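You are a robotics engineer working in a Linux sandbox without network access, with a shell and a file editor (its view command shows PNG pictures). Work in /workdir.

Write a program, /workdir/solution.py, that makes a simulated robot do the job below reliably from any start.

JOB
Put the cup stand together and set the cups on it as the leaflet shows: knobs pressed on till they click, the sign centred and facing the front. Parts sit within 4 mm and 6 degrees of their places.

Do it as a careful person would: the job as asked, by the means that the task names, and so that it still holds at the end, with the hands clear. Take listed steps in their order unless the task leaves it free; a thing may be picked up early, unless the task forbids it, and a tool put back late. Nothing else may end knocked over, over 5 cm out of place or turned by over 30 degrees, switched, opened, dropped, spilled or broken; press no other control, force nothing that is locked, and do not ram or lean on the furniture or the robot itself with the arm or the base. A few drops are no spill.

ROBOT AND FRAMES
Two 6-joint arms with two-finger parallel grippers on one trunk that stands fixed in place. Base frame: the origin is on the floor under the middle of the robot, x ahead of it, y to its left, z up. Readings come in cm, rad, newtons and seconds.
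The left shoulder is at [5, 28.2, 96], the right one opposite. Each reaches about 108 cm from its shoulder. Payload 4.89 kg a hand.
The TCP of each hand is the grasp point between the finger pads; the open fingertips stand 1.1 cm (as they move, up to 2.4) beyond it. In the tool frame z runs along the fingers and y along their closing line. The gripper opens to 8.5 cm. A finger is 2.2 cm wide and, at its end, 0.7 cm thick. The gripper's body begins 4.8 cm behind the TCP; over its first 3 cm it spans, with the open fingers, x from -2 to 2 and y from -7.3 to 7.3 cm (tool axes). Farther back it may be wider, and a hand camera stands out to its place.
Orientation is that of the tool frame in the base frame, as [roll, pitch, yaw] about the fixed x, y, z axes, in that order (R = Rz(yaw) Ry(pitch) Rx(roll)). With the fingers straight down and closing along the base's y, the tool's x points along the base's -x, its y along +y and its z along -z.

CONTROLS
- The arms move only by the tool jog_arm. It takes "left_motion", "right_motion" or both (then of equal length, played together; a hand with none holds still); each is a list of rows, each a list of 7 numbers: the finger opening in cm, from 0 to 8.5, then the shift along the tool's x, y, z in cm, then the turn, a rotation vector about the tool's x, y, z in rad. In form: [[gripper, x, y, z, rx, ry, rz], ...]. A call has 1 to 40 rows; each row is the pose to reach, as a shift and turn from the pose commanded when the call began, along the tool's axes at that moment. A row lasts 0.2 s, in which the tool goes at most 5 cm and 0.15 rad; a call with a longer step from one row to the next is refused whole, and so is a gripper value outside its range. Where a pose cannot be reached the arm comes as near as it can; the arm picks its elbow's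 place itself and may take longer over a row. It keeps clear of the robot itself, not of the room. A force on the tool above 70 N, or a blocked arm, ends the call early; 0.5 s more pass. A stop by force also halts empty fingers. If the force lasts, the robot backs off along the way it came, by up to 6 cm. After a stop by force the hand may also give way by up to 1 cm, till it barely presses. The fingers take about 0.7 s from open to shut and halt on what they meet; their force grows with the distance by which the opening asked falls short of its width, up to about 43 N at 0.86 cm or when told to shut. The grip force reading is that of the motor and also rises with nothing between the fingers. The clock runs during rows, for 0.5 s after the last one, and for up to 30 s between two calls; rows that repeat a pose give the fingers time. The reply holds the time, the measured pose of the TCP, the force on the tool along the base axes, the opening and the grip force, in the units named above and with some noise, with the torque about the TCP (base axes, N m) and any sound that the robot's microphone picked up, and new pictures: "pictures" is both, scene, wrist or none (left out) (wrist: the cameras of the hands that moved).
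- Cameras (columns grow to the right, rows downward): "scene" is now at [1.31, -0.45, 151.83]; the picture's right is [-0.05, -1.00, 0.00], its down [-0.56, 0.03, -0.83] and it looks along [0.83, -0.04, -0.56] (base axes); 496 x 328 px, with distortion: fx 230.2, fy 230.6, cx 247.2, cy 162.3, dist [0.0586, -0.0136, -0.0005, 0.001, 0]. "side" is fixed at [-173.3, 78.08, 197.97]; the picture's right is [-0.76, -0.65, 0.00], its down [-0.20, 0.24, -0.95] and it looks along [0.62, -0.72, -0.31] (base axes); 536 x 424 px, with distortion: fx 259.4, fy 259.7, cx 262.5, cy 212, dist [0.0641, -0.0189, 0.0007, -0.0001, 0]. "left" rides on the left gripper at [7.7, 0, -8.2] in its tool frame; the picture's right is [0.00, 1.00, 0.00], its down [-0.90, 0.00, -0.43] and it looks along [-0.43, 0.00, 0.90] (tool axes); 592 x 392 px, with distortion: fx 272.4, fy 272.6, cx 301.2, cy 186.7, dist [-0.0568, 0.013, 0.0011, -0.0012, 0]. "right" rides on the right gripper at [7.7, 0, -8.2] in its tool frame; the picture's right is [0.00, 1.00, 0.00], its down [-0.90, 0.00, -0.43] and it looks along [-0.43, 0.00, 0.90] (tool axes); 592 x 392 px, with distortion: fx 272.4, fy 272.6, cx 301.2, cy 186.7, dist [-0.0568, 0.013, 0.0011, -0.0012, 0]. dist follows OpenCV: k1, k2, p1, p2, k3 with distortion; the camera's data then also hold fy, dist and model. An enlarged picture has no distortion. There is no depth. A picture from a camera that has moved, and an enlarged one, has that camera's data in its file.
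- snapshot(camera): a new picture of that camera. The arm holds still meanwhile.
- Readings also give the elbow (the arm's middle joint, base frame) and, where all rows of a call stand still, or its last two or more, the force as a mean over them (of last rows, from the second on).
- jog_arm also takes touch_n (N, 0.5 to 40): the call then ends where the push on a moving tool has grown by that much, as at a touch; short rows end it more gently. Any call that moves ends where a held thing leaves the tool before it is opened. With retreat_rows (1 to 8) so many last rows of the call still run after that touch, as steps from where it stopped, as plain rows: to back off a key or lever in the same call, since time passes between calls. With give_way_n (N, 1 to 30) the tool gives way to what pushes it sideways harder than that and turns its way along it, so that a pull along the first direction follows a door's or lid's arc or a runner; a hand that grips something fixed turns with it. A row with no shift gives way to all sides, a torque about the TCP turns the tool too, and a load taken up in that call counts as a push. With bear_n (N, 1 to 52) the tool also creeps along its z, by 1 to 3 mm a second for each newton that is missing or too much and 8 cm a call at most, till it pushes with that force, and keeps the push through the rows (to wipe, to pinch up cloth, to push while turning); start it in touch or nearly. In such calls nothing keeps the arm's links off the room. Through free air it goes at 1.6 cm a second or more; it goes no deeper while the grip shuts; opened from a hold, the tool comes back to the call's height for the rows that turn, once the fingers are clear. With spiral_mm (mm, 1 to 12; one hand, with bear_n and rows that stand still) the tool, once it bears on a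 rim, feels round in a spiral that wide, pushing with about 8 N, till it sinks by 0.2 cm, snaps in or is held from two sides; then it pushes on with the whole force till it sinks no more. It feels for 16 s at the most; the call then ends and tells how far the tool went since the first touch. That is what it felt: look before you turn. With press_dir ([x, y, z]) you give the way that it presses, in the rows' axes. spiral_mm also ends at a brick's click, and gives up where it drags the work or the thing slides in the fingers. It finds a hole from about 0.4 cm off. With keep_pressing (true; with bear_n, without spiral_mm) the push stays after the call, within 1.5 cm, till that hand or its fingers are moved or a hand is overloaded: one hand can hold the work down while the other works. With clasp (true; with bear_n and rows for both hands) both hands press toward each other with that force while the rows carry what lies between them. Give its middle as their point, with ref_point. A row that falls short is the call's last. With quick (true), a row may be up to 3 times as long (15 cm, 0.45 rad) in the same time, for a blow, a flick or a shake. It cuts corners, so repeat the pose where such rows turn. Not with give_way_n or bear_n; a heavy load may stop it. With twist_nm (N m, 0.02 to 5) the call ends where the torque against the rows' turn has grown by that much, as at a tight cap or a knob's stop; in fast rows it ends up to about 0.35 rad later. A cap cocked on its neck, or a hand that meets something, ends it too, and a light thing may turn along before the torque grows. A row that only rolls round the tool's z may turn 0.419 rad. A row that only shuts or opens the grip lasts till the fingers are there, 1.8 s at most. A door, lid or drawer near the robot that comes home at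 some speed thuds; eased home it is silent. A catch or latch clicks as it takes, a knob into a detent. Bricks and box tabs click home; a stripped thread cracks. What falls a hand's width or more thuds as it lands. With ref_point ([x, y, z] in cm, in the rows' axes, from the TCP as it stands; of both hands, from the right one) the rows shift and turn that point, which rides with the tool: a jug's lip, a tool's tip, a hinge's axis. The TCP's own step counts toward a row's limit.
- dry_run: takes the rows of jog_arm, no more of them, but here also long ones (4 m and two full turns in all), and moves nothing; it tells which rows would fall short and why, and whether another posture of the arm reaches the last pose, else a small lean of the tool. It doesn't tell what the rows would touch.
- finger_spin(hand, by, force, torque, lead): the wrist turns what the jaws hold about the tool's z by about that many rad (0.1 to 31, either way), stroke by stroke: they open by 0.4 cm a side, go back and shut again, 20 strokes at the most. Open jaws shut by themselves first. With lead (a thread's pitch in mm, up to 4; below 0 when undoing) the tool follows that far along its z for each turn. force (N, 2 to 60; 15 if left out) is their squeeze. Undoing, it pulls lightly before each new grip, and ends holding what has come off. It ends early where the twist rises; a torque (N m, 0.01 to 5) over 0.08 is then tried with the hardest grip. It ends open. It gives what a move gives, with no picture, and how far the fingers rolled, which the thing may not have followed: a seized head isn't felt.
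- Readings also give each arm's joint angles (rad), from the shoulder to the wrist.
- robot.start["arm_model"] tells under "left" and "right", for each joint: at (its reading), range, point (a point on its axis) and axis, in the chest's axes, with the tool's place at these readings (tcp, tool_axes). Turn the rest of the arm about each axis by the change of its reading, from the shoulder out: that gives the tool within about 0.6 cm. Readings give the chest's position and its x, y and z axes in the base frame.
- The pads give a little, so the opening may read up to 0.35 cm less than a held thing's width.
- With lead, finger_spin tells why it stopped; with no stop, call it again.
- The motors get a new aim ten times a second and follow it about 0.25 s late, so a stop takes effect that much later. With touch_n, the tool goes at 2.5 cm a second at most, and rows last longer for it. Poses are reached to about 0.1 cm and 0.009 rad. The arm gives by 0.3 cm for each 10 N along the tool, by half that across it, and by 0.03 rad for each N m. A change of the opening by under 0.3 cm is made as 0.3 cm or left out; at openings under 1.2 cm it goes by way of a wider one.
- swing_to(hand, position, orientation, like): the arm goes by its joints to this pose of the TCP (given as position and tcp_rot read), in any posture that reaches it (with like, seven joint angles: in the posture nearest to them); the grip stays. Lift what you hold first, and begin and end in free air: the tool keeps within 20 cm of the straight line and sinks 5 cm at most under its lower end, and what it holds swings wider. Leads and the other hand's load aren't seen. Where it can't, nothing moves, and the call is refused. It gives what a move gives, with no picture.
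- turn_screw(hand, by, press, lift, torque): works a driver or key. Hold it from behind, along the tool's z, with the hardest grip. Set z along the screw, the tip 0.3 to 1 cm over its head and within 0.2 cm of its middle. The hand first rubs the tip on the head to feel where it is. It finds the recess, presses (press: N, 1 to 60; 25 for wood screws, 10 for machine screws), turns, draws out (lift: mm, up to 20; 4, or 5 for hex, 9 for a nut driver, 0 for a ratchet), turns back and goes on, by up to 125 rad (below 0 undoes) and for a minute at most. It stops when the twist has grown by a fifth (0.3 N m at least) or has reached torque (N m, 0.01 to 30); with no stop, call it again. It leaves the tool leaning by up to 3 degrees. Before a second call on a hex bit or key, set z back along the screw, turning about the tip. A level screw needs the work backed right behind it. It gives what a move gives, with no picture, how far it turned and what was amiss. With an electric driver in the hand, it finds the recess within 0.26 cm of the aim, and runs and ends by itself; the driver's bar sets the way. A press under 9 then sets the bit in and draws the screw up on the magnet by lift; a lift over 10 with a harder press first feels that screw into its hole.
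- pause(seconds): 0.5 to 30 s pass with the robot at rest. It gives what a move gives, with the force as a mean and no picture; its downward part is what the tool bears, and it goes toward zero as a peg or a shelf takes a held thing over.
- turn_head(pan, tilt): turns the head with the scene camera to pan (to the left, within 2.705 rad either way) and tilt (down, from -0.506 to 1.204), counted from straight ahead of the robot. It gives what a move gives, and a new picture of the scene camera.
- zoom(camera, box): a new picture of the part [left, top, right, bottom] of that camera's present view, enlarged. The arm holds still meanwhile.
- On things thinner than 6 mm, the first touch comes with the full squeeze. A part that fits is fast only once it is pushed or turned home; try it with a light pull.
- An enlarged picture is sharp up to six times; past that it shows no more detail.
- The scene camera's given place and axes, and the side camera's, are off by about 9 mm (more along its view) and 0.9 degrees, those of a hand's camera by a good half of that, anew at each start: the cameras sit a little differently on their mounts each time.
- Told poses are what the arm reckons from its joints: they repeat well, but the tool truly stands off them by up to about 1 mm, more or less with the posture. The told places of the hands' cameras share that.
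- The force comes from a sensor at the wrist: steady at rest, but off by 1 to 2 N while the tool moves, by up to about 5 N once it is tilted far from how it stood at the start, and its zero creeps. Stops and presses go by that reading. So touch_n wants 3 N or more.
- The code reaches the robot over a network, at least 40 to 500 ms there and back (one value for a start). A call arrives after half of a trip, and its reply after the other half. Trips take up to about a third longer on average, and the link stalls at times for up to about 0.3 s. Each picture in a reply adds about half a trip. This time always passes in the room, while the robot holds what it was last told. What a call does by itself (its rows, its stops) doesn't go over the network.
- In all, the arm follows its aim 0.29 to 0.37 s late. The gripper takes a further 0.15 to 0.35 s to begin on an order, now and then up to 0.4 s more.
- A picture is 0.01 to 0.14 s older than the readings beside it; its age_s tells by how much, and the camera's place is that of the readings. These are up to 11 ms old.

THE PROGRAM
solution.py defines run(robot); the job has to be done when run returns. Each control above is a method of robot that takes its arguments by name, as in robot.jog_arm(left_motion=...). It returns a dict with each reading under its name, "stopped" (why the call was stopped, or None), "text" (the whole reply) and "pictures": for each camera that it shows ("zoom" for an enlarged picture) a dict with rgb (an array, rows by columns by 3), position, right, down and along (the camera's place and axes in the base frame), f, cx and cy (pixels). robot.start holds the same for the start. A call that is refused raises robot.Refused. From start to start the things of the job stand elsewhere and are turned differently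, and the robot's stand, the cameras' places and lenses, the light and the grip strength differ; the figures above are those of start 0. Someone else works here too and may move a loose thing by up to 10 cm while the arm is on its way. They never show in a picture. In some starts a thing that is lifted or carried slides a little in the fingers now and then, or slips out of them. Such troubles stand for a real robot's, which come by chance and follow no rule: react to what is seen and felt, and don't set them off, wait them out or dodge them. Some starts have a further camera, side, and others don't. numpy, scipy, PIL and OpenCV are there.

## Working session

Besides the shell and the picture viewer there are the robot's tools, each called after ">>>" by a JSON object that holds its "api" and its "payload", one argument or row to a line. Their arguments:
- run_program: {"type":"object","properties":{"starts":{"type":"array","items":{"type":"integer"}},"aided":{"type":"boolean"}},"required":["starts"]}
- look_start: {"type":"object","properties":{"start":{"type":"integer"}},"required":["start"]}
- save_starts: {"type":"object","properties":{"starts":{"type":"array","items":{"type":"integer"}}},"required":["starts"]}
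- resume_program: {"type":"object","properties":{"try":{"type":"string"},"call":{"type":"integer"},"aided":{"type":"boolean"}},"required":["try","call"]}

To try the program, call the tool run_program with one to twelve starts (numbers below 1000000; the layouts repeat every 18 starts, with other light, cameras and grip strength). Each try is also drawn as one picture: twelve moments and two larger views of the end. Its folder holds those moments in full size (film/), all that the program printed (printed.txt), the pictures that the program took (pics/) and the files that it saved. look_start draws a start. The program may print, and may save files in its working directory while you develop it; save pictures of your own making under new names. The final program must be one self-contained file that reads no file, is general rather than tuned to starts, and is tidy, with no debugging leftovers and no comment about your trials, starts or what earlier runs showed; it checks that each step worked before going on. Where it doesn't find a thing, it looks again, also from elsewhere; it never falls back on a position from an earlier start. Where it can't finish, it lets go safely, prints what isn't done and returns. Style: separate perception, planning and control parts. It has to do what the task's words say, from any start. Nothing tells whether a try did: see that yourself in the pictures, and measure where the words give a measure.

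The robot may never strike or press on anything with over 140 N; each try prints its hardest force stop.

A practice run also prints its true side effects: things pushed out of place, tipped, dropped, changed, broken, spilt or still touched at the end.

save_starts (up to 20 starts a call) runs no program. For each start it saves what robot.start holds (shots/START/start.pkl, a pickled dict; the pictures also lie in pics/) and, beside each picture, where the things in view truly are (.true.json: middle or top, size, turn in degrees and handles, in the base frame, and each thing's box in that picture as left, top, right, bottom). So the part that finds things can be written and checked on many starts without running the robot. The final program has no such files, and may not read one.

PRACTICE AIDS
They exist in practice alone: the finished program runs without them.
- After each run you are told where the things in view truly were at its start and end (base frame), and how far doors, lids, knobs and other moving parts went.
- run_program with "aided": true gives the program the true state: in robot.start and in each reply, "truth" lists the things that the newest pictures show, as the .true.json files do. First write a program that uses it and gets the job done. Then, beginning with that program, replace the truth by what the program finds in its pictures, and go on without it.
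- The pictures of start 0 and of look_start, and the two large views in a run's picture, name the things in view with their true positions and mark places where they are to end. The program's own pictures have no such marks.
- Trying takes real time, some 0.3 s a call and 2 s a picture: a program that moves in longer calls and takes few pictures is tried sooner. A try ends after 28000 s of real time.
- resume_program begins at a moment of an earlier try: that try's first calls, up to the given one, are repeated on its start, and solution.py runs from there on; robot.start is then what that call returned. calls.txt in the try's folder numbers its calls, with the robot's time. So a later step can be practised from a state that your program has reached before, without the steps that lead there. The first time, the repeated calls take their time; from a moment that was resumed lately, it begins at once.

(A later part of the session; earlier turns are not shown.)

```bash
cd /workdir/dev; cat src/a_geometry.py src/b_parts.py
```

```text
"""Puts the cup stand together and sets the cups on it.

Lengths are in cm, angles in rad, forces in N.  A pose is a 4 x 4 matrix.
The file has five parts: geometry, perception, planning, control and the job.
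"""
import collections
import contextlib
import copy
import functools
import itertools
import math
from dataclasses import dataclass, field

import cv2
import numpy as np
from scipy.spatial.transform import Rotation

# =============================================================================
# GEOMETRY
# =============================================================================

UP = np.array([0.0, 0.0, 1.0])
QUARTER = math.pi / 2


def pose(position=(0, 0, 0), rotation=None):
    matrix = np.eye(4)
    matrix[:3, 3] = position
    if rotation is not None:
        matrix[:3, :3] = rotation
    return matrix


def turn(vector):
    """The rotation matrix of a rotation vector."""
    return cv2.Rodrigues(np.asarray(vector, float))[0]


def turn_vector(rotation):
    return Rotation.from_matrix(rotation).as_rotvec()


def twist(vector):
    """The pose of a shift and a rotation vector."""
    return pose(vector[:3], turn(vector[3:6]))


def shift(x=0.0, y=0.0, z=0.0):
    return pose((x, y, z))


def upright(x, y, z, yaw=0.0):
    return pose((x, y, z), turn((0, 0, yaw)))


def inverse(matrix):
    return pose(-matrix[:3, :3].T @ matrix[:3, 3], matrix[:3, :3].T)


def rigid(matrix):
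    """The pose without the skew that rounding leaves."""
    u, _, v = np.linalg.svd(matrix[:3, :3])
    return pose(matrix[:3, 3], u @ v)


def apply(matrix, points):
    return np.asarray(points, float) @ matrix[:3, :3].T + matrix[:3, 3]


def about(pivot, motion):
    """The motion, given in the pivot's frame, in the frame of the room."""
    return pivot @ motion @ inverse(pivot)


def yaw_of(matrix):
    return math.atan2(matrix[1, 0], matrix[0, 0])


def lean_of(matrix):
    return math.acos(np.clip(matrix[2, 2], -1, 1))


def wrap(angle, period=2 * math.pi):
    return (angle + period / 2) % period - period / 2


def norm(vector):
    return float(np.linalg.norm(vector))


def unit(vectors):
    vectors = np.asarray(vectors, float)
    return vectors / np.maximum(np.linalg.norm(vectors, axis=-1, keepdims=True), 1e-9)


def apart(a, b):
    """The distance between two poses, seen from above."""
    return norm(a[:2, 3] - b[:2, 3])


@dataclass
class Solid:
    """A union of boxes: the poses of their middles and their half sizes."""
    poses: np.ndarray
    halves: np.ndarray

    @staticmethod
    def of(*spans):
        """From the x, y and z ranges of each box."""
        spans = np.array(spans, float).reshape(-1, 3, 2)
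        poses = np.tile(np.eye(4), (len(spans), 1, 1))
        poses[:, :3, 3] = spans.mean(2)
        return Solid(poses, np.abs(spans[..., 1] - spans[..., 0]) / 2)

    @staticmethod
    def round(radius, low, high):
        """An eight-sided stand-in for an upright cylinder."""
        bar = Solid.of(((-radius, radius), (-0.414 * radius, 0.414 * radius), (low, high)))
        return Solid.union(bar.moved(upright(0, 0, 0, k * math.pi / 4)) for k in range(4))

    @staticmethod
    def union(solids):
        solids = [Solid.of(), *solids]
        return Solid(np.concatenate([s.poses for s in solids]), np.concatenate([s.halves for s in solids]))

    def __add__(self, other):
        return Solid.union((self, other))

    def moved(self, matrix):
        return Solid(matrix @ self.poses, self.halves)

    def grown(self, margin):
        return Solid(self.poses, self.halves + margin)

    def corners(self):
        signs = np.array(list(itertools.product((-1, 1), repeat=3)))
        arms = np.einsum("nij,nkj->nki", self.poses[:, :3, :3], signs * self.halves[:, None])
        return (arms + self.poses[:, None, :3, 3]).reshape(-1, 3)

    def contains(self, points):
        local = (points - self.poses[:, None, :3, 3]) @ self.poses[:, :3, :3]
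        return (np.abs(local) <= self.halves[:, None]).all(-1).any(0)

    def hides(self, eye, points):
        """For each point, whether a box lies between it and the eye."""
        start = np.einsum("ni,nij->nj", eye - self.poses[:, :3, 3], self.poses[:, :3, :3])[:, None]
        ray = (points - eye) @ self.poses[:, :3, :3]
        ray = np.where(np.abs(ray) < 1e-9, 1e-9, ray)
        a, b = (-self.halves[:, None] - start) / ray, (self.halves[:, None] - start) / ray
        enter, leave = np.minimum(a, b).max(-1), np.maximum(a, b).min(-1)
        return ((enter < leave) & (enter < 1) & (leave > 0)).any(0)

    def gap(self, other, enough=5.0):
        """The clearance from another solid, below zero where they overlap."""
        def extent(solid):
            return np.einsum("nij,nj->ni", np.abs(solid.poses[:, :3, :3]), solid.halves)

        offset = other.poses[None, :, :3, 3] - self.poses[:, None, :3, 3]
        i, j = np.nonzero((np.abs(offset) - extent(self)[:, None] - extent(other)[None]).max(-1) < enough)
        if not len(i):
            return enough
        a, b = self.poses[i, :3, :3], other.poses[j, :3, :3]
        a_rows, b_rows = a.transpose(0, 2, 1), b.transpose(0, 2, 1)
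        axes = unit(np.hstack([a_rows, b_rows, np.cross(a_rows[:, :, None], b_rows[:, None]).reshape(-1, 9, 3)]))
        split = (np.abs(axes @ offset[i, j, :, None]) - np.abs(axes @ a) @ self.halves[i, :, None]
                 - np.abs(axes @ b) @ other.halves[j, :, None])[..., 0]
        split[np.linalg.norm(axes, axis=2) < 0.5] = -np.inf
        return min(enough, float(split.max(1).min()))


# An edge sample is one row: its middle, half of its extent, the normals of the
# two faces that meet there, a vector to its outer side, the tone of that side
# (1 lighter, -1 darker, 0 either) and its weight.
MID, EXTENT, FACE_A, FACE_B, OUTWARD = (slice(k, k + 3) for k in range(0, 15, 3))
TONE, WEIGHT = 15, 16


def edge(a, b, face_a, face_b, outward=None, tone=0, weight=1.0, step=0.8):
    a, b = np.array(a, float), np.array(b, float)
    length = norm(b - a)
    count = max(1, round(length / step))
    trim = min(0.12 / length, 0.2)
    rows = np.zeros((count, 17))
    rows[:, MID] = a + (trim + (np.arange(count)[:, None] + 0.5) / count * (1 - 2 * trim)) * (b - a)
    rows[:, EXTENT] = (b - a) * (1 - 2 * trim) / count * 0.45
    rows[:, FACE_A], rows[:, FACE_B] = face_a, face_b
    rows[:, OUTWARD] = unit(np.add(face_a, face_b) if outward is None else outward)
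    rows[:, TONE], rows[:, WEIGHT] = tone, weight
    return rows


def prism_edges(outline, axis, low, high, tone=0, step=0.8, bevel=0.0):
    """Edges of an anticlockwise outline that is drawn out along a coordinate axis."""
    def lift(point, height):
        return np.roll([height, *point], axis)

    rows = []
    outline = np.array(outline, float)
    ways = unit(np.roll(outline, -1, 0) - outline)
    faces = [lift((way[1], -way[0]), 0) for way in ways]
    for k, (a, b) in enumerate(zip(outline, np.roll(outline, -1, 0))):
        for height, sign in ((low, -1), (high, 1)):
            rows.append(edge(lift(a, height), lift(b, height), faces[k], lift((0, 0), sign), None, tone, 1, step))
        if ways[k - 1, 0] * ways[k, 1] > ways[k - 1, 1] * ways[k, 0]:
            rows.append(edge(lift(a, low), lift(a, high), faces[k - 1], faces[k], None, tone, 1, step))
    rows = np.vstack(rows)
    rows[:, MID] -= bevel * rows[:, OUTWARD]
    return rows


def box_edges(x, y, z, **options):
    return prism_edges([(x[0], y[0]), (x[1], y[0]), (x[1], y[1]), (x[0], y[1])], 2, *z, **options)


def stress_ends(rows, axis):
    """Splits the samples across a long part in three, as they alone tell where it is lengthwise."""
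    across = rows[:, EXTENT][:, axis] == 0
    thirds = np.repeat(rows[across], 3, 0)
    thirds[:, MID] += np.tile((-0.8, 0, 0.8), across.sum())[:, None] * thirds[:, EXTENT]
    thirds[:, EXTENT] /= 2
    return np.vstack([rows[~across], thirds])


def hollow_edges(x, y, z, weight=1.0, step=0.8):
    """The rim of a dark rectangular hollow in an upward face."""
    corners = np.array([(x[0], y[0], z), (x[1], y[0], z), (x[1], y[1], z), (x[0], y[1], z)], float)
    return np.vstack([edge(a, b, UP, UP, np.cross(b - a, UP), 1, weight, step)
                      for a, b in zip(corners, np.roll(corners, -1, 0))])


def ring_edges(centre, radius, wall=0, cap=1, tone=0, weight=1.0, count=20):
    """A level circle: on a flat face, or where a cap meets a wall that faces outward."""
    angles = (np.arange(count) + 0.5) * 2 * math.pi / count
    out = np.stack([np.cos(angles), np.sin(angles), 0 * angles], 1)
    rows = np.zeros((count, 17))
    rows[:, MID] = np.array(centre) + radius * out
    rows[:, EXTENT] = np.cross(UP, out) * radius * 2 / count
    rows[:, FACE_A] = cap * UP
    rows[:, FACE_B] = out if wall else cap * UP
    rows[:, OUTWARD], rows[:, TONE], rows[:, WEIGHT] = out, tone, weight
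    return rows


def lathe_edges(centre, profile, eye, tone=0, weight=1.0, count=24):
    """The outline, seen from the eye, of a body turned from (radius, height) pairs; hollow stretches are left out."""
    angles = np.arange(48) * 2 * math.pi / 48
    circle = np.stack([np.cos(angles), np.sin(angles), 0 * angles], 1)
    points = np.vstack([np.array(centre) + radius * circle + height * UP for radius, height in profile])
    along = unit(points.mean(0) - eye)
    across = unit(np.cross(along, (0.3, 0.5, 0.1)))
    frame = np.array([across, np.cross(along, across), along])
    seen = (points - eye) @ frame.T
    flat = seen[:, :2] / seen[:, 2:] * 1000
    order = cv2.convexHull(flat.astype(np.float32), returnPoints=False)[:, 0]
    order = np.append(order, order[0])
    way = np.append(0, np.cumsum(np.linalg.norm(np.diff(flat[order], axis=0), axis=1)))

    def at(offset):
        marks = (np.arange(count) + 0.5 + offset) / count * way[-1]
        return np.stack([np.interp(marks, way, points[order, k]) for k in range(3)], 1)

    rows = np.zeros((count, 17))
    rows[:, MID], rows[:, EXTENT] = at(0), (at(0.3) - at(-0.3)) / 2
    rows[:, FACE_A] = rows[:, FACE_B] = -along
    outward = unit(np.cross(rows[:, EXTENT], rows[:, MID] - eye))
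    rows[:, OUTWARD] = outward * np.sign((outward * (rows[:, MID] - points.mean(0))).sum(1))[:, None]
    rows[:, TONE], rows[:, WEIGHT] = tone, weight
    x, y, z = (rows[:, MID] - centre).T
    radii, heights = np.transpose(profile)
    return rows[np.hypot(x, y) < np.interp(z, heights, radii) + 0.04]


def moved_edges(rows, matrix):
    rows = rows.copy()
    rows[:, :TONE] = (rows[:, :TONE].reshape(-1, 3) @ matrix[:3, :3].T).reshape(-1, TONE)
    rows[:, MID] += matrix[:3, 3]
    return rows


@dataclass(eq=False)
class Shape:
    """A part's form in its own frame, whose origin is the middle of its underside."""
    name: str
    solid: Solid
    edges: np.ndarray = field(default_factory=lambda: np.zeros((0, 17)))
    lathes: list = field(default_factory=list)
    screen: Solid = None
    symmetry: int = 1

    def __post_init__(self):
        self.screen = self.screen or self.solid.grown(-0.06)
        self.corners = self.solid.corners()

    def outline(self, place, eye):
        """The edge samples that show from the eye while the part is at that place."""
        eye = apply(inverse(place), eye)
        rows = np.vstack([self.edges] + [lathe_edges(c, profile, eye, *rest) for c, profile, *rest in self.lathes])
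        sight = unit(eye - rows[:, MID])
        a, b = (rows[:, FACE_A] * sight).sum(1), (rows[:, FACE_B] * sight).sum(1)
        crease = (a > 0) & (b > 0) & ((rows[:, FACE_A] * rows[:, FACE_B]).sum(1) < 0.9)
        keep = (np.maximum(a, b) > 0) & ~(crease & (np.minimum(a, b) < 0.25))
        rows[crease, TONE] = 0
        rows[crease, WEIGHT] *= 0.3
        return moved_edges(rows[keep & ~self.screen.hides(eye, rows[:, MID])], place)


@dataclass(eq=False)
class Thing:
    shape: Shape
    pose: np.ndarray
    colour: str = ""

    @property
    def name(self):
        return f"{self.colour} {self.shape.name}".strip()

    def solid(self):
        return self.shape.solid.moved(self.pose)

    def corners(self):
        return apply(self.pose, self.shape.corners)

    def middle(self):
        corners = self.shape.corners
        return apply(self.pose, (corners.min(0) + corners.max(0)) / 2)

    def is_fallen(self):
        return lean_of(self.pose) > 0.4

    def moved(self, motion):
        return Thing(self.shape, motion @ self.pose, self.colour)


# ---- The kit.  In every part's frame, y points to the back of the stand. ----

STEPS = ((-6.0, 3.0), (0.0, 6.5), (6.0, 10.0))
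PEG_RADIUS, PEG_HEIGHT = 0.4, 2.2
SLOT_DEPTH = 2.25


def make_base():
    size = ((-13.5, 13.5), (-11.75, 11.75), (0, 2))
    edges = [box_edges(*size, bevel=0.01)]
    for x in (-10, 10):
        edges.append(hollow_edges((x - 0.82, x + 0.82), (-10.52, 7.52), 2))
        edges.append(hollow_edges((x - 0.82, x + 0.82), (8.88, 10.52), 2, step=0.5))
    return Shape("base", Solid.of(size), np.vstack(edges))


def make_side():
    outline = [(-9, 0), (9, 0)] + [(y + end, top) for y, top in STEPS[::-1] for end in (3, -3)]
    treads = [edge((-0.7, y + end, top), (0.7, y + end, top), UP, UP, (0, end, 0), step=0.3)
              for y, top in STEPS for end in (-2.98, 2.98)]
    edges = np.vstack([prism_edges(outline, 0, -0.8, 0.8, bevel=0.02), *treads])
    body = Solid.of(*[((-0.8, 0.8), (y - 3, 9), (0, top)) for y, top in STEPS])
    pegs = Solid.of(*[((-0.4, 0.4), (y - 0.4, y + 0.4), (top, top + PEG_HEIGHT)) for y, top in STEPS])
    profile = [(PEG_RADIUS, 0), (PEG_RADIUS, PEG_HEIGHT - 0.3), (0.22, PEG_HEIGHT)]
    lathes = [((0, y, top), profile, -1, 1.0, 14) for y, top in STEPS]
    return Shape("side", body + pegs, edges, lathes, body.grown(-0.06) + pegs.grown(-0.14))


def make_shelf():
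    size = ((-13, 13), (-2.8, 2.8), (0, 1.2))
    edges = [box_edges(*size, tone=-1, bevel=0.02)]
    for sign in (-1, 1):
        edges.append(ring_edges((10 * sign, 0, 1.2), 0.43, tone=1, count=10))
        edges.append(ring_edges((4 * sign, 0, 1.2), 1.625, weight=0.6))
    return Shape("shelf", Solid.of(size), np.vstack(edges), symmetry=2)


def make_knob():
    profile = [(0.89, 0), (0.89, 1.6), (0.86, 1.75), (0.77, 1.88), (0.65, 1.97), (0.5, 2.0)]
    return Shape("knob", Solid.round(0.9, 0, 2), lathes=[((0, 0, 0), profile, 1)],
                 screen=Solid.round(0.7, 0.05, 1.8), symmetry=24)


def make_post():
    outline = [(-0.8, 0), (0.8, 0), (0.8, 19), (0.28, 19), (0.28, 19 - SLOT_DEPTH),
               (-0.28, 19 - SLOT_DEPTH), (-0.28, 19), (-0.8, 19)]
    across = (-0.8, 0.8)
    solid = Solid.of((across, across, (0, 19 - SLOT_DEPTH)), (across, (-0.8, -0.28), (0, 19)),
                     (across, (0.28, 0.8), (0, 19)))
    return Shape("post", solid, stress_ends(prism_edges(outline, 0, *across, bevel=0.03, step=0.7), 2), symmetry=2)


def make_sign():
    section, front = ((-0.25, 0.25), (0, 5.5)), (0, -1, 0)
    border = [edge((x + 0.05 * side, -0.25, 0.5), (x + 0.05 * side, -0.25, 5), front, front, (side, 0, 0), 1, step=0.5)
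              for x in (-12.06, 12.06) for side in (-1, 1)]
    edges = np.vstack([stress_ends(box_edges((-12.45, 12.45), *section, bevel=0.01), 0), *border])
    return Shape("sign", Solid.of(((-12.5, 12.5), *section)), edges)


def make_cup():
    profile = [(1.48, 0), (1.48, 0.35), (2.2, 1.3), (2.5, 3.0), (2.48, 3.1), (2.38, 3.2)]
    near_lip = ring_edges((0, 0, 3.17), 2.21, wall=1, cap=0, count=30)
    return Shape("cup", Solid.round(2.5, 0, 3.2), near_lip, [((0, 0, 0), profile, 0, 1.0, 48)],
                 Solid.round(1.75, 1.0, 2.6), symmetry=24)


def make_block(name, size):
    return Shape(name, Solid.of(size), box_edges(*size))


BASE, SIDE, SHELF, KNOB, POST, SIGN, CUP = (
    make_base(), make_side(), make_shelf(), make_knob(), make_post(), make_sign(), make_cup())
RACK = make_block("rack", ((-5.2, 5.2), (-16, 10), (0, 2.5)))
HOLDER = make_block("sign holder", ((-13.5, 13.5), (-1.8, 1.8), (0, 1.8)))
LEAFLET_FOOT = make_block("leaflet", ((-21.5, 21.5), (-2, 2), (0, 0.4)))
LEAFLET = Shape("leaflet", Solid.of(((-21, 21), (0, 4), (0, 30))).moved(pose((0, -2, 0), turn((-0.4, 0, 0)))))

# What comes packed in the rack and in the holder, and where.
PACKED = {
    RACK: [(SIDE, shift(x, 0, 1.5)) for x in (-2.8, 2.8)] + [(POST, shift(x, -13, 0.5)) for x in (-2.8, 2.8)],
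    HOLDER: [(SIGN, shift(0, 0, 0.6))],
}


def resting(shape, roll=0.0, pitch=0.0, spin=0.0):
    """The pose in which the part, turned so, lies on a level surface with its middle over the origin."""
    place = pose(rotation=turn((roll, pitch, 0)) @ turn((0, 0, spin)))
    corners = apply(place, shape.corners)
    return shift(*-(corners.min(0) + corners.max(0))[:2] / 2, -corners[:, 2].min()) @ place


# The ways in which a part may come to lie besides upright.
FALLEN = {
    SIDE: [resting(SIDE, pitch=QUARTER), resting(SIDE, pitch=-QUARTER)],
    SHELF: [resting(SHELF, pitch=math.pi)],
    KNOB: [resting(KNOB, pitch=QUARTER), resting(KNOB, pitch=math.pi)],
    POST: [resting(POST, pitch=QUARTER), resting(POST, pitch=QUARTER, spin=QUARTER)],
    SIGN: [resting(SIGN, roll=-QUARTER), resting(SIGN, roll=QUARTER)],
    CUP: [shift(z=-0.45) @ resting(CUP, pitch=1.4), resting(CUP, pitch=math.pi)],
}


@dataclass(eq=False)
class Seat:
    """Where the leaflet puts a part, in the frame of the base, and how deep it goes in.

    A part that leans by more than the seat allows has caught on its rim.
    """
    shape: Shape
    pose: np.ndarray
    depth: float
    colour: str = ""
    lean: float = 0.06
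    part: Thing = None

    @property
    def name(self):
        return f"{self.colour} {self.shape.name}".strip()


def leaflet_steps():
    """The steps of the leaflet, each a list of seats."""
    shelves = [shift(0, y - 1.5, 1.2 + top) for y, top in STEPS]
    steps = [
        [Seat(SIDE, shift(x, -1.5, 1.2), 0.8, lean=0.023) for x in (-10, 10)],
        [Seat(SHELF, shelf, PEG_HEIGHT) for shelf in shelves],
        [Seat(KNOB, shelf @ shift(x, 0, 1.2), 1.0) for shelf in shelves[::-1] for x in (-10, 10)],
        [Seat(POST, shift(x, 9.7, 0.4), 1.6) for x in (-10, 10)],
        [Seat(SIGN, shift(0, 9.7, 19.4 - SLOT_DEPTH), SLOT_DEPTH)],
    ]
    for colour, shelf in zip(("red", "white", "green"), shelves[::-1]):
        steps.append([Seat(CUP, shelf @ shift(x, 0, 0.8), 0.4, colour) for x in (-4, 4)])
    return steps


# ---- The robot ----

SHOULDERS = {"left": np.array([6.0, 42.0, 96.0]), "right": np.array([6.0, -42.0, 96.0])}
UPPER_ARM, FOREARM, WRIST_OFFSET, WRIST_LINK, HAND_LENGTH = 42.5, 39.2, 13.4, 10.0, 24.2
ROLL_LIMIT, SIDEWAYS_LIMIT = 2.95, 0.87
WIDE = 8.5
FINGERS_DOWN = np.diag([-1.0, 1.0, -1.0])
CAMERA = pose((7.68, 0, -8.13), np.array([[0, -0.9032, -0.4293], [1, 0, 0], [0, -0.4293, 0.9032]]))


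def fingertip(opening):
    """How far the fingers reach beyond the TCP."""
    return math.sqrt(5.7 ** 2 - (opening / 2 - 0.63) ** 2) - 3.3


def fingers(opening):
    half, tip = opening / 2, fingertip(opening)
    knuckle = max(half + 3.3, 5.2)
    spans = [((-2, 2), (-3.8, 3.8), (-8, -4.8))]
    for sign in (-1, 1):
        spans += [((-1.1, 1.1), (sign * half, sign * (half + 0.75)), (tip - 0.7, tip)),
                  ((-1.1, 1.1), (sign * half, sign * (half + 1.3)), (tip - 4, tip - 0.7)),
                  ((-1.4, 1.4), (sign * half, sign * (1.1 * half + 2.9)), (tip - 5.8, tip - 3.9)),
                  ((-2, 2), (sign * min(half, 3), sign * knuckle), (tip - 8, tip - 5.8)),
                  ((-2, 2), (sign * min(half, 3), sign * 7), (-8.5, tip - 8))]
    return Solid.of(*spans)


def pad_edges(opening):
    """The edges of the finger pads that the hand's own camera sees."""
    half, tip = opening / 2, fingertip(opening)
    x, y, z = np.eye(3)
    rows = np.vstack([
        edge((1.08, half + 0.17, tip - 3.5), (1.08, half + 0.17, tip - 0.4), x, x, -y, -1, step=0.4),
        edge((1.08, half + 0.72, tip - 3.5), (1.08, half + 0.72, tip - 0.4), x, x, y, step=0.4),
        edge((1.08, half + 0.15, tip - 0.28), (1.08, half + 0.75, tip - 0.28), x, x, z, step=0.15),
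        edge((1.08, half + 0.15, tip - 3.71), (1.08, half + 0.75, tip - 3.71), x, x, -z, -1, step=0.15),
        edge((-1.05, half, tip - 3.4), (-1.05, half, tip - 0.7), x, x, -x, 1, step=0.4)])
    return np.vstack([rows, moved_edges(rows, np.diag([1, -1, 1, 1]))])


HAND_BODY = Solid.of(((-3.8, 3.8), (-3.8, 3.8), (-24, -8)), ((-5.6, -3.3), (-2, 2), (-12.5, -8.2)),
                     ((6.5, 10.1), (-1.9, 1.9), (-11.4, -7.6)), ((3.7, 7), (-0.6, 0.6), (-13, -10)))


def gripper(opening):
    return fingers(opening) + HAND_BODY


def hand_pose(position, yaw=0.0, tilt=0.0):
    """Fingers down, then swung by the tilt away from the camera's side, then turned by the yaw."""
    return pose(position, turn((0, 0, yaw)) @ FINGERS_DOWN @ turn((0, -tilt, 0)))
```

```bash
cd /workdir/dev; cat src/c_picture.py src/d1_fit.py src/d2_search.py
```

```text
# =============================================================================
# PERCEPTION
# =============================================================================


class Picture:
    """A picture, with the hand whose camera took it and the fingers that hide a part of it."""

    def __init__(self, data, hand):
        self.data, self.hand = data, hand
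        self.screen = fingers(hand.opening).grown(0.3).moved(hand.pose)
        self.pads = moved_edges(pad_edges(hand.opening), hand.pose)
        self.rgb = np.asarray(data["rgb"], np.float32)
        self.size = np.array(self.rgb.shape[1::-1])
        self.told = rigid(pose(data["position"], np.array([data["right"], data["down"], data["along"]]).T))
        self.smooth = cv2.GaussianBlur(self.rgb, (0, 0), 0.7) * (100 / max(self.rgb.mean(), 40))

    @property
    def pose(self):
        return self.told @ self.hand.mount

    def pixels(self, points, camera=None):
        return project(self.data, self.pose if camera is None else camera, points)

    def shows(self, points):
        pixels = self.pixels(points)
        inside = (pixels > 1).all(1) & (pixels < self.size - 2).all(1)
        return inside & ~self.screen.hides(self.pose[:3, 3], points)

    def mask(self, solid):
        """The pixels that a solid in front of the camera covers."""
        mask = np.zeros(self.rgb.shape[:2], np.uint8)
        for corners in solid.corners().reshape(-1, 8, 3):
            if ((corners - self.pose[:3, 3]) @ self.pose[:3, 2]).min() > 0:
                cv2.fillConvexPoly(mask, cv2.convexHull(np.round(self.pixels(corners)).astype(np.int32)), 1)
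        return mask > 0


def project(lens, camera, points):
    local = (points - camera[:3, 3]) @ camera[:3, :3]
    x, y = np.clip(local[:, :2] / np.maximum(local[:, 2:], 0.01), -2, 2).T
    if "dist" in lens:
        k1, k2, p1, p2, _ = lens["dist"]
        r2 = x * x + y * y
        gain = 1 + k1 * r2 + k2 * r2 * r2
        x, y = x * gain + 2 * p1 * x * y + p2 * (r2 + 2 * x * x), y * gain + p1 * (r2 + 2 * y * y) + 2 * p2 * x * y
    return np.stack([lens["f"] * x + lens["cx"], lens.get("fy", lens["f"]) * y + lens["cy"]], 1)


def zoom_box(lens, camera, points, margin=14):
    """The part of the view that holds the points, or None if that is about all of it."""
    size = np.array(lens["rgb"].shape[1::-1])
    pixels = np.clip(project(lens, camera, points), 0, size)
    low, high = pixels.min(0) - margin, pixels.max(0) + margin
    share = max(*(high - low) / size, 0.2)
    if share > 0.85:
        return None
    corner = np.clip((low + high - share * size) / 2, 0, size - share * size)
    return [int(v) for v in (*corner, *(corner + share * size))]


# ---- Measuring: a part's edges are laid over the edges in the pictures ----

ON_TABLE = (2, 2, 0, 0, 0, 0.3)
FREE = (1, 1, 1, 0.2, 0.2, 0.2)
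FAINTEST_EDGE = 2.0


@dataclass
class Fit:
    """How the things and the camera had to move, and how many edge samples there were to see.

    The support is the share of them that was found; the weakest is that share among those across the worst direction.
    """
    motion: np.ndarray
    mount: np.ndarray
    seen: float = 0.0
    support: float = 0.0
    weakest: float = 0.0

    @property
    def good(self):
        return self.support > 0.55 and self.weakest > 0.3 and self.seen >= 6

    @property
    def merit(self):
        return 0.8 * self.support + 0.2 * self.weakest


class Profiles:
    """The edges that a picture has near each edge sample, along a line across it."""

    def __init__(self, picture, camera, rows, slack):
        self.on_hand = rows is picture.pads
        pixels = picture.pixels(rows[:, MID], camera)
        scale = picture.data["f"] / np.linalg.norm(rows[:, MID] - camera[:3, 3], axis=1)
        along = picture.pixels(rows[:, MID] + rows[:, EXTENT], camera) - pixels
        keep = (pixels > 4).all(1) & (pixels < picture.size - 5).all(1) & (np.linalg.norm(along, axis=1) > 0.3)
        self.picture, self.rows, self.pixels, self.scale = picture, rows[keep], pixels[keep], scale[keep]
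        if not keep.any():
            return
        along = along[keep]
        self.normals = unit(along[:, ::-1] * (1, -1))
        outward = picture.pixels(self.rows[:, MID] + 0.05 * self.rows[:, OUTWARD], camera) - self.pixels
        self.normals *= np.where((self.normals * outward).sum(1) < 0, -1, 1)[:, None]
        reach = math.ceil(np.clip(slack * np.median(self.scale), 4, 60))
        offsets = np.arange(-reach - 1.5, reach + 1.6, 0.5)
        grid = (self.pixels[:, None, None] + offsets[:, None, None] * self.normals[:, None, None]
                + np.linspace(-1, 1, 7)[:, None] * along[:, None, None]).astype(np.float32)
        colours = cv2.remap(picture.smooth, grid.reshape(len(grid), -1, 2), None, cv2.INTER_CUBIC,
                            borderMode=cv2.BORDER_REPLICATE).reshape(len(grid), len(offsets), 7, 3).mean(2)
        change = (colours[:, 4:] - colours[:, :-4]) / 2
        strength = np.linalg.norm(change, axis=2) * (self.rows[:, TONE, None] * change.sum(2) >= 0)
        before, here, after = strength[:, :-2], strength[:, 1:-1], strength[:, 2:]
        self.strength = here * ((here > before) & (here >= after) & (here > FAINTEST_EDGE))
        self.offsets = offsets[3:-3] + 0.25 * (before - after) / np.minimum(before - 2 * here + after, -1e-6)

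    def nearest(self, expected, width):
        """For each sample, the offset of the strongest edge near the expected one, and the trust in it."""
        score = np.sqrt(self.strength) * np.exp(-0.5 * ((self.offsets - expected[:, None]) / width[:, None]) ** 2)
        pick = np.arange(len(score)), score.argmax(1)
        return self.offsets[pick], np.minimum(self.strength[pick] / 6, 1) * (score[pick] > 0.05)


def fit(things, pictures, spread, slack, others=(), pivot=None, mount_spread=(0,) * 6, pads=False):
    """Moves the things as one body until their edges lie on those in the pictures.

    The spread tells how far they may be off along and about the pivot's axes, the slack how far to search.
    With a mount spread, the place of the camera on the hand is fitted as well; the hand's own pads help in that.
    """
    pivot = shift(*things[0].middle()) if pivot is None else rigid(pivot)
    spread = np.array([*spread, *mount_spread], float)
    free = np.nonzero(spread)[0]
    values = np.zeros(12)

    def motion(values):
        return about(pivot, twist(values))

    def across(profiles, values, since):
        points = profiles.rows[:, MID]
        points = points if profiles.on_hand else apply(motion(values) @ inverse(motion(since)), points)
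        pixels = profiles.picture.pixels(points, profiles.picture.pose @ twist(values[6:]))
        return ((pixels - profiles.pixels) * profiles.normals).sum(1)

    for reach in (slack, slack / 2, slack / 4, 0.1, 0.1):
        moved = [thing.moved(motion(values)) for thing in things]
        views = []
        for picture in pictures:
            camera = picture.pose @ twist(values[6:])
            rows = visible_edges(moved, others, picture, camera[:3, 3])
            views += [Profiles(picture, camera, rows, 1.3 * reach)] if len(rows) else []
            views += [Profiles(picture, camera, picture.pads, 1.3 * reach)] if pads else []
        views = [view for view in views if len(view.rows)]
        if not views:
            return Fit(np.eye(4), np.eye(4))
        slopes = [np.array([across(view, values + 1e-4 * np.eye(12)[k], values) / 1e-4 for k in free])
                  .reshape(len(free), len(view.rows)).T for view in views]
        weight = np.concatenate([view.rows[:, WEIGHT] for view in views])
        scale = np.concatenate([view.scale for view in views])
        slope, step = np.vstack(slopes), np.zeros(len(free))
        for share in (0.7, 0.55, 0.45, 0.35, 0.3):
            found, trust = np.hstack([view.nearest(rows @ step, np.maximum(share * reach * view.scale, 1.5))
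                                      for view, rows in zip(views, slopes)])
            width = np.maximum(share * reach * scale * 0.7, 0.6)
            pull = weight * trust / (width ** 2 + (found - slope @ step) ** 2) / 4
            step = np.linalg.solve(slope.T @ (slope * pull[:, None]) + np.diag(spread[free] ** -2.0),
                                   slope.T @ (pull * found) - values[free] / spread[free] ** 2)
        values[free] += step
    close = np.abs(found - slope @ step) < np.maximum(0.06 * scale, 1.2)
    backed = weight * close * np.minimum(1.5 * trust, 1)
    support = backed.sum() / weight.sum()
    gain = slope[:, free < 3] / scale[:, None]
    doubt = 1.5 * np.eye(gain.shape[1])
    shares = np.linalg.solve(gain.T @ (gain * weight[:, None]) + doubt, gain.T @ (gain * backed[:, None]) + support * doubt)
    return Fit(motion(values), twist(values[6:]), weight.sum(), support, np.linalg.eigvals(shares).real.min())


def visible_edges(things, others, picture, eye):
    """The edge samples of the things that neither another thing nor a finger hides."""
    visible = []
    for thing in things:
        rows = thing.shape.outline(thing.pose, eye)
        screens = [picture.screen] + [t.shape.screen.moved(t.pose) for t in things if t is not thing]
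        screens += [t.solid().grown(0.05) for t in others]
        visible.append(rows[~Solid.union(screens).hides(eye, rows[:, MID])])
    return np.vstack(visible)


# ---- Finding: a part's sections are swept over maps of what the pictures show at each height ----

# Brightness, red over green and green over blue, as logarithms and compared with the table: means and spreads.
MATERIALS = {
    "table": ((-0.05, 0.0, 0.0), (0.3, 0.022, 0.035)),
    "dark wood": ((-0.65, 0.17, 0.08), (0.35, 0.05, 0.06)),
    "mid wood": ((-0.8, 0.2, 0.28), (0.4, 0.06, 0.08)),
    "light wood": ((0.1, 0.035, 0.13), (0.4, 0.035, 0.035)),
    "cream": ((0.5, -0.035, -0.05), (0.16, 0.04, 0.03)),
    "black": ((-0.8, -0.07, -0.15), (0.35, 0.05, 0.06)),
    "white": ((0.25, -0.13, -0.19), (0.4, 0.04, 0.06)),
    "green": ((-0.9, -0.33, 0.1), (0.45, 0.09, 0.12)),
    "red": ((-1.1, 1.1, -0.18), (0.6, 0.4, 0.15)),
}
MADE_OF = {BASE: ["dark wood"], POST: ["dark wood"], SIDE: ["mid wood"], KNOB: ["black"], SIGN: ["cream", "white"],
           SHELF: ["light wood"], RACK: ["light wood", "mid wood"], HOLDER: ["light wood", "cream"],
           LEAFLET_FOOT: ["white", "cream"]}
FAINTEST_SIGHTING = 0.12
CELL = 0.4
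GRID = np.stack(np.meshgrid(np.arange(48, 132, CELL), np.arange(-76, 70, CELL), indexing="ij"), -1)
IN_REACH = (np.abs(GRID[..., 0] - 86) < 20) & (np.abs(GRID[..., 1]) < 45)


def tints(picture):
    red, green, blue = np.moveaxis(np.log(cv2.GaussianBlur(picture.rgb, (0, 0), 0.8) + 4), -1, 0)
    return np.dstack([(red + green + blue) / 3, red - green, green - blue])


def from_above(picture, image, height, hidden=None):
    """The image as it lies on a level plane, and where the picture shows that plane."""
    points = np.column_stack([GRID.reshape(-1, 2), np.full(GRID[..., 0].size, height)])
    pixels = picture.pixels(points).reshape(GRID.shape).astype(np.float32)
    shown = ~(picture.mask(picture.screen) if hidden is None else hidden)
    return (cv2.remap(image, pixels, None, cv2.INTER_LINEAR),
            cv2.remap(shown.astype(np.uint8), pixels, None, cv2.INTER_NEAREST) > 0)


def table_height(pictures):
    """About the table's height: the pictures agree best on the plane of the flat parts that lie on it."""
    greys = [tints(picture)[..., 0] for picture in pictures]

    def agreement(height):
        details = []
        for picture, grey in zip(pictures, greys):
            flat, shown = from_above(picture, grey, height)
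            detail = cv2.GaussianBlur(flat, (0, 0), 1.5) - cv2.GaussianBlur(flat, (0, 0), 6)
            details.append(np.clip(detail, -0.1, 0.1) * (shown & IN_REACH))
        return sum((a * b).sum() for a, b in itertools.combinations(details, 2))

    rough = max(np.arange(56, 96, 2.0), key=agreement)
    return float(max(rough + np.arange(-1.5, 1.6, 0.5), key=agreement)) - 1.5


def table_tint(pictures, height):
    """The commonest tint within reach."""
    flats = [from_above(picture, tints(picture), height) for picture in pictures]
    samples = np.vstack([flat[shown & IN_REACH] for flat, shown in flats])
    tint = np.median(samples, 0)
    for _ in range(20):
        tint = np.average(samples, 0, np.exp(-0.5 * (((samples - tint) / (0.3, 0.03, 0.03)) ** 2).sum(1)))
    return tint


def materials(picture):
    """For each material, how likely each pixel shows it."""
    tint = tints(picture) - picture.hand.table_tint
    odds = {name: (1 + (((tint - mean) / spread) ** 2).sum(2) / 8) ** -5.5 / np.prod(spread) ** 0.5
            for name, (mean, spread) in MATERIALS.items()}
    total = sum(odds.values()) + 1e-3
    return {name: (chance / total).astype(np.float32) for name, chance in odds.items()}


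def made_of(thing):
    return (thing.colour,) if thing.colour else tuple(MADE_OF[thing.shape])


class Survey:
    """A set of pictures of the table, in which things are looked for."""

    def __init__(self, pictures, height):
        self.pictures, self.height = pictures, height
        self.chances = [materials(picture) for picture in pictures]
        self.look_past([])

    def look_past(self, known):
        """From now on, what these things cover in the pictures counts as not seen."""
        screen = Solid.union(thing.shape.screen.moved(thing.pose).grown(0.15) for thing in known)
        self.hidden = [picture.mask(picture.screen + screen) for picture in self.pictures]
        self.known, self.columns = list(known), {}

    def column(self, names, low, high):
        """How well the pictures agree with these materials standing on each cell between two levels."""
        if (names, low, high) not in self.columns:
            total = count = 0
            for picture, chance, hidden in zip(self.pictures, self.chances, self.hidden):
                image = sum(chance[name] for name in names)
                flats, shown = zip(*(from_above(picture, image, self.height + z, hidden) for z in {low, high}))
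                weight = np.mean(shown, 0, np.float32)
                total, count = total + np.where(shown, flats, 1).min(0) * weight, count + weight
            self.columns[names, low, high] = total / np.maximum(count, 1)
        return self.columns[names, low, high]

    def table_outline(self):
        top = (self.column(("table", "light wood", "mid wood", "cream"), 0, 0) > 0.5).astype(np.uint8)
        top = cv2.morphologyEx(top, cv2.MORPH_CLOSE, np.ones((3, 3)))
        top = cv2.morphologyEx(top, cv2.MORPH_OPEN, np.ones((5, 5)))
        patches = cv2.findContours(top, cv2.RETR_EXTERNAL, cv2.CHAIN_APPROX_SIMPLE)[0]
        cells = max(patches, key=cv2.contourArea)[:, 0]
        return cv2.convexHull(GRID[cells[:, 1], cells[:, 0]].astype(np.float32))[:, 0]

    def bare_table(self):
        """The cells on which nothing but the table shows."""
        top = (self.column(("table", "light wood"), 0, 0) > 0.5).astype(np.uint8)
        return cv2.morphologyEx(top, cv2.MORPH_CLOSE, np.ones((4, 4))) > 0

    def candidates(self, group, allowed, count, yaws=None):
        """The likeliest places, as scores and poses, of a group of things that rests at the origin."""
        radius = max(np.linalg.norm(thing.corners()[:, :2], axis=1).max() for thing in group)
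        kernels = footprint_kernels(group, radius)
        best, best_yaw = np.full(GRID.shape[:2], -1.0, np.float32), np.zeros(GRID.shape[:2])
        for yaw in yaws_of(group[0], np.clip(1 / radius, 0.07, 0.4)) if yaws is None else yaws:
            score = 0
            for key, kernel in kernels.items():
                middle = (len(kernel) - 1) / 2
                spin = cv2.getRotationMatrix2D((middle, middle), math.degrees(yaw), 1)
                score += cv2.filter2D(self.column(*key), -1, cv2.warpAffine(kernel, spin, kernel.shape)) / len(kernels)
            best_yaw[score > best] = yaw
            best = np.maximum(best, score)
        best[~allowed] = -1
        found = []
        for _ in range(count):
            cell = np.unravel_index(best.argmax(), best.shape)
            found.append((float(best[cell]), upright(*GRID[cell], self.height, best_yaw[cell])))
            best[covered(group[0].solid().grown(1.0).moved(found[-1][1]))] = -1
        return found

    def find(self, group, allowed, count=1):
        """Up to so many sightings of the group, the best first, each as its merit and its things."""
        sightings = []
        for score, place in self.candidates(group, allowed, count + 2):
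            if score > FAINTEST_SIGHTING:
                things = [thing.moved(place) for thing in group]
                match = fit(things, self.pictures, ON_TABLE, 1.0, self.known)
                if match.support > 0.45:
                    sightings.append((score * match.support, [thing.moved(match.motion) for thing in things]))
        return sorted(sightings, key=lambda sighting: -sighting[0])[:count]


def yaws_of(thing, step):
    """Turns about the upright axis, so far apart, that make the thing look different."""
    return [0.0] if thing.shape.symmetry > 2 and abs(thing.pose[2, 2]) > 0.9 else np.arange(0, 2 * math.pi - 0.01, step)


def covered(solid, cells=GRID):
    """The cells over which a solid stands."""
    mask = np.zeros(cells.shape[:2], np.uint8)
    for corners in solid.corners().reshape(-1, 8, 3):
        outline = np.round((corners[:, 1::-1] - cells[0, 0, ::-1]) / CELL * 16).astype(np.int32)
        cv2.fillConvexPoly(mask, cv2.convexHull(outline), 1, shift=4)
    return mask > 0


def footprint_kernels(group, radius):
    """For each material and pair of levels, a filter that likes it under the things and dislikes it around them."""
    span = np.arange(-math.ceil(radius / CELL) - 4, math.ceil(radius / CELL) + 5) * CELL
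    cells = np.stack(np.meshgrid(span, span, indexing="ij"), -1)
    footprints = {}
    for thing in group:
        solid = thing.solid()
        for k in np.nonzero(8 * solid.halves.prod(1) > 2)[0]:
            box = Solid(solid.poses[k:k + 1], solid.halves[k:k + 1])
            low, high = np.sort(box.corners()[:, 2])[[0, -1]]
            key = made_of(thing), round(0.7 * low + 0.3 * high, 1), round(high - 0.2, 1)
            footprints[key] = footprints.get(key, False) | covered(box.grown(-0.15), cells)
    kernels = {}
    for key, inside in footprints.items():
        wider = cv2.dilate(inside.astype(np.uint8), cv2.getStructuringElement(cv2.MORPH_ELLIPSE, (7, 7)))
        around = (wider > 0) & ~inside
        kernels[key] = (inside / inside.sum() - 0.7 * around / around.sum()).astype(np.float32)
    return kernels


def face_shows(picture, thing, points, names):
    """How much of these materials the picture shows at the thing's points; None if it shows too few of them."""
    points = apply(thing.pose, points)
    points = points[picture.shows(points) & ~thing.shape.screen.moved(thing.pose).hides(picture.pose[:3, 3], points)]
    if len(points) < 10:
        return None
    column, row = np.round(picture.pixels(points)).astype(int).T
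    chance = materials(picture)
    return float(sum(chance[name][row, column] for name in names).mean())
```

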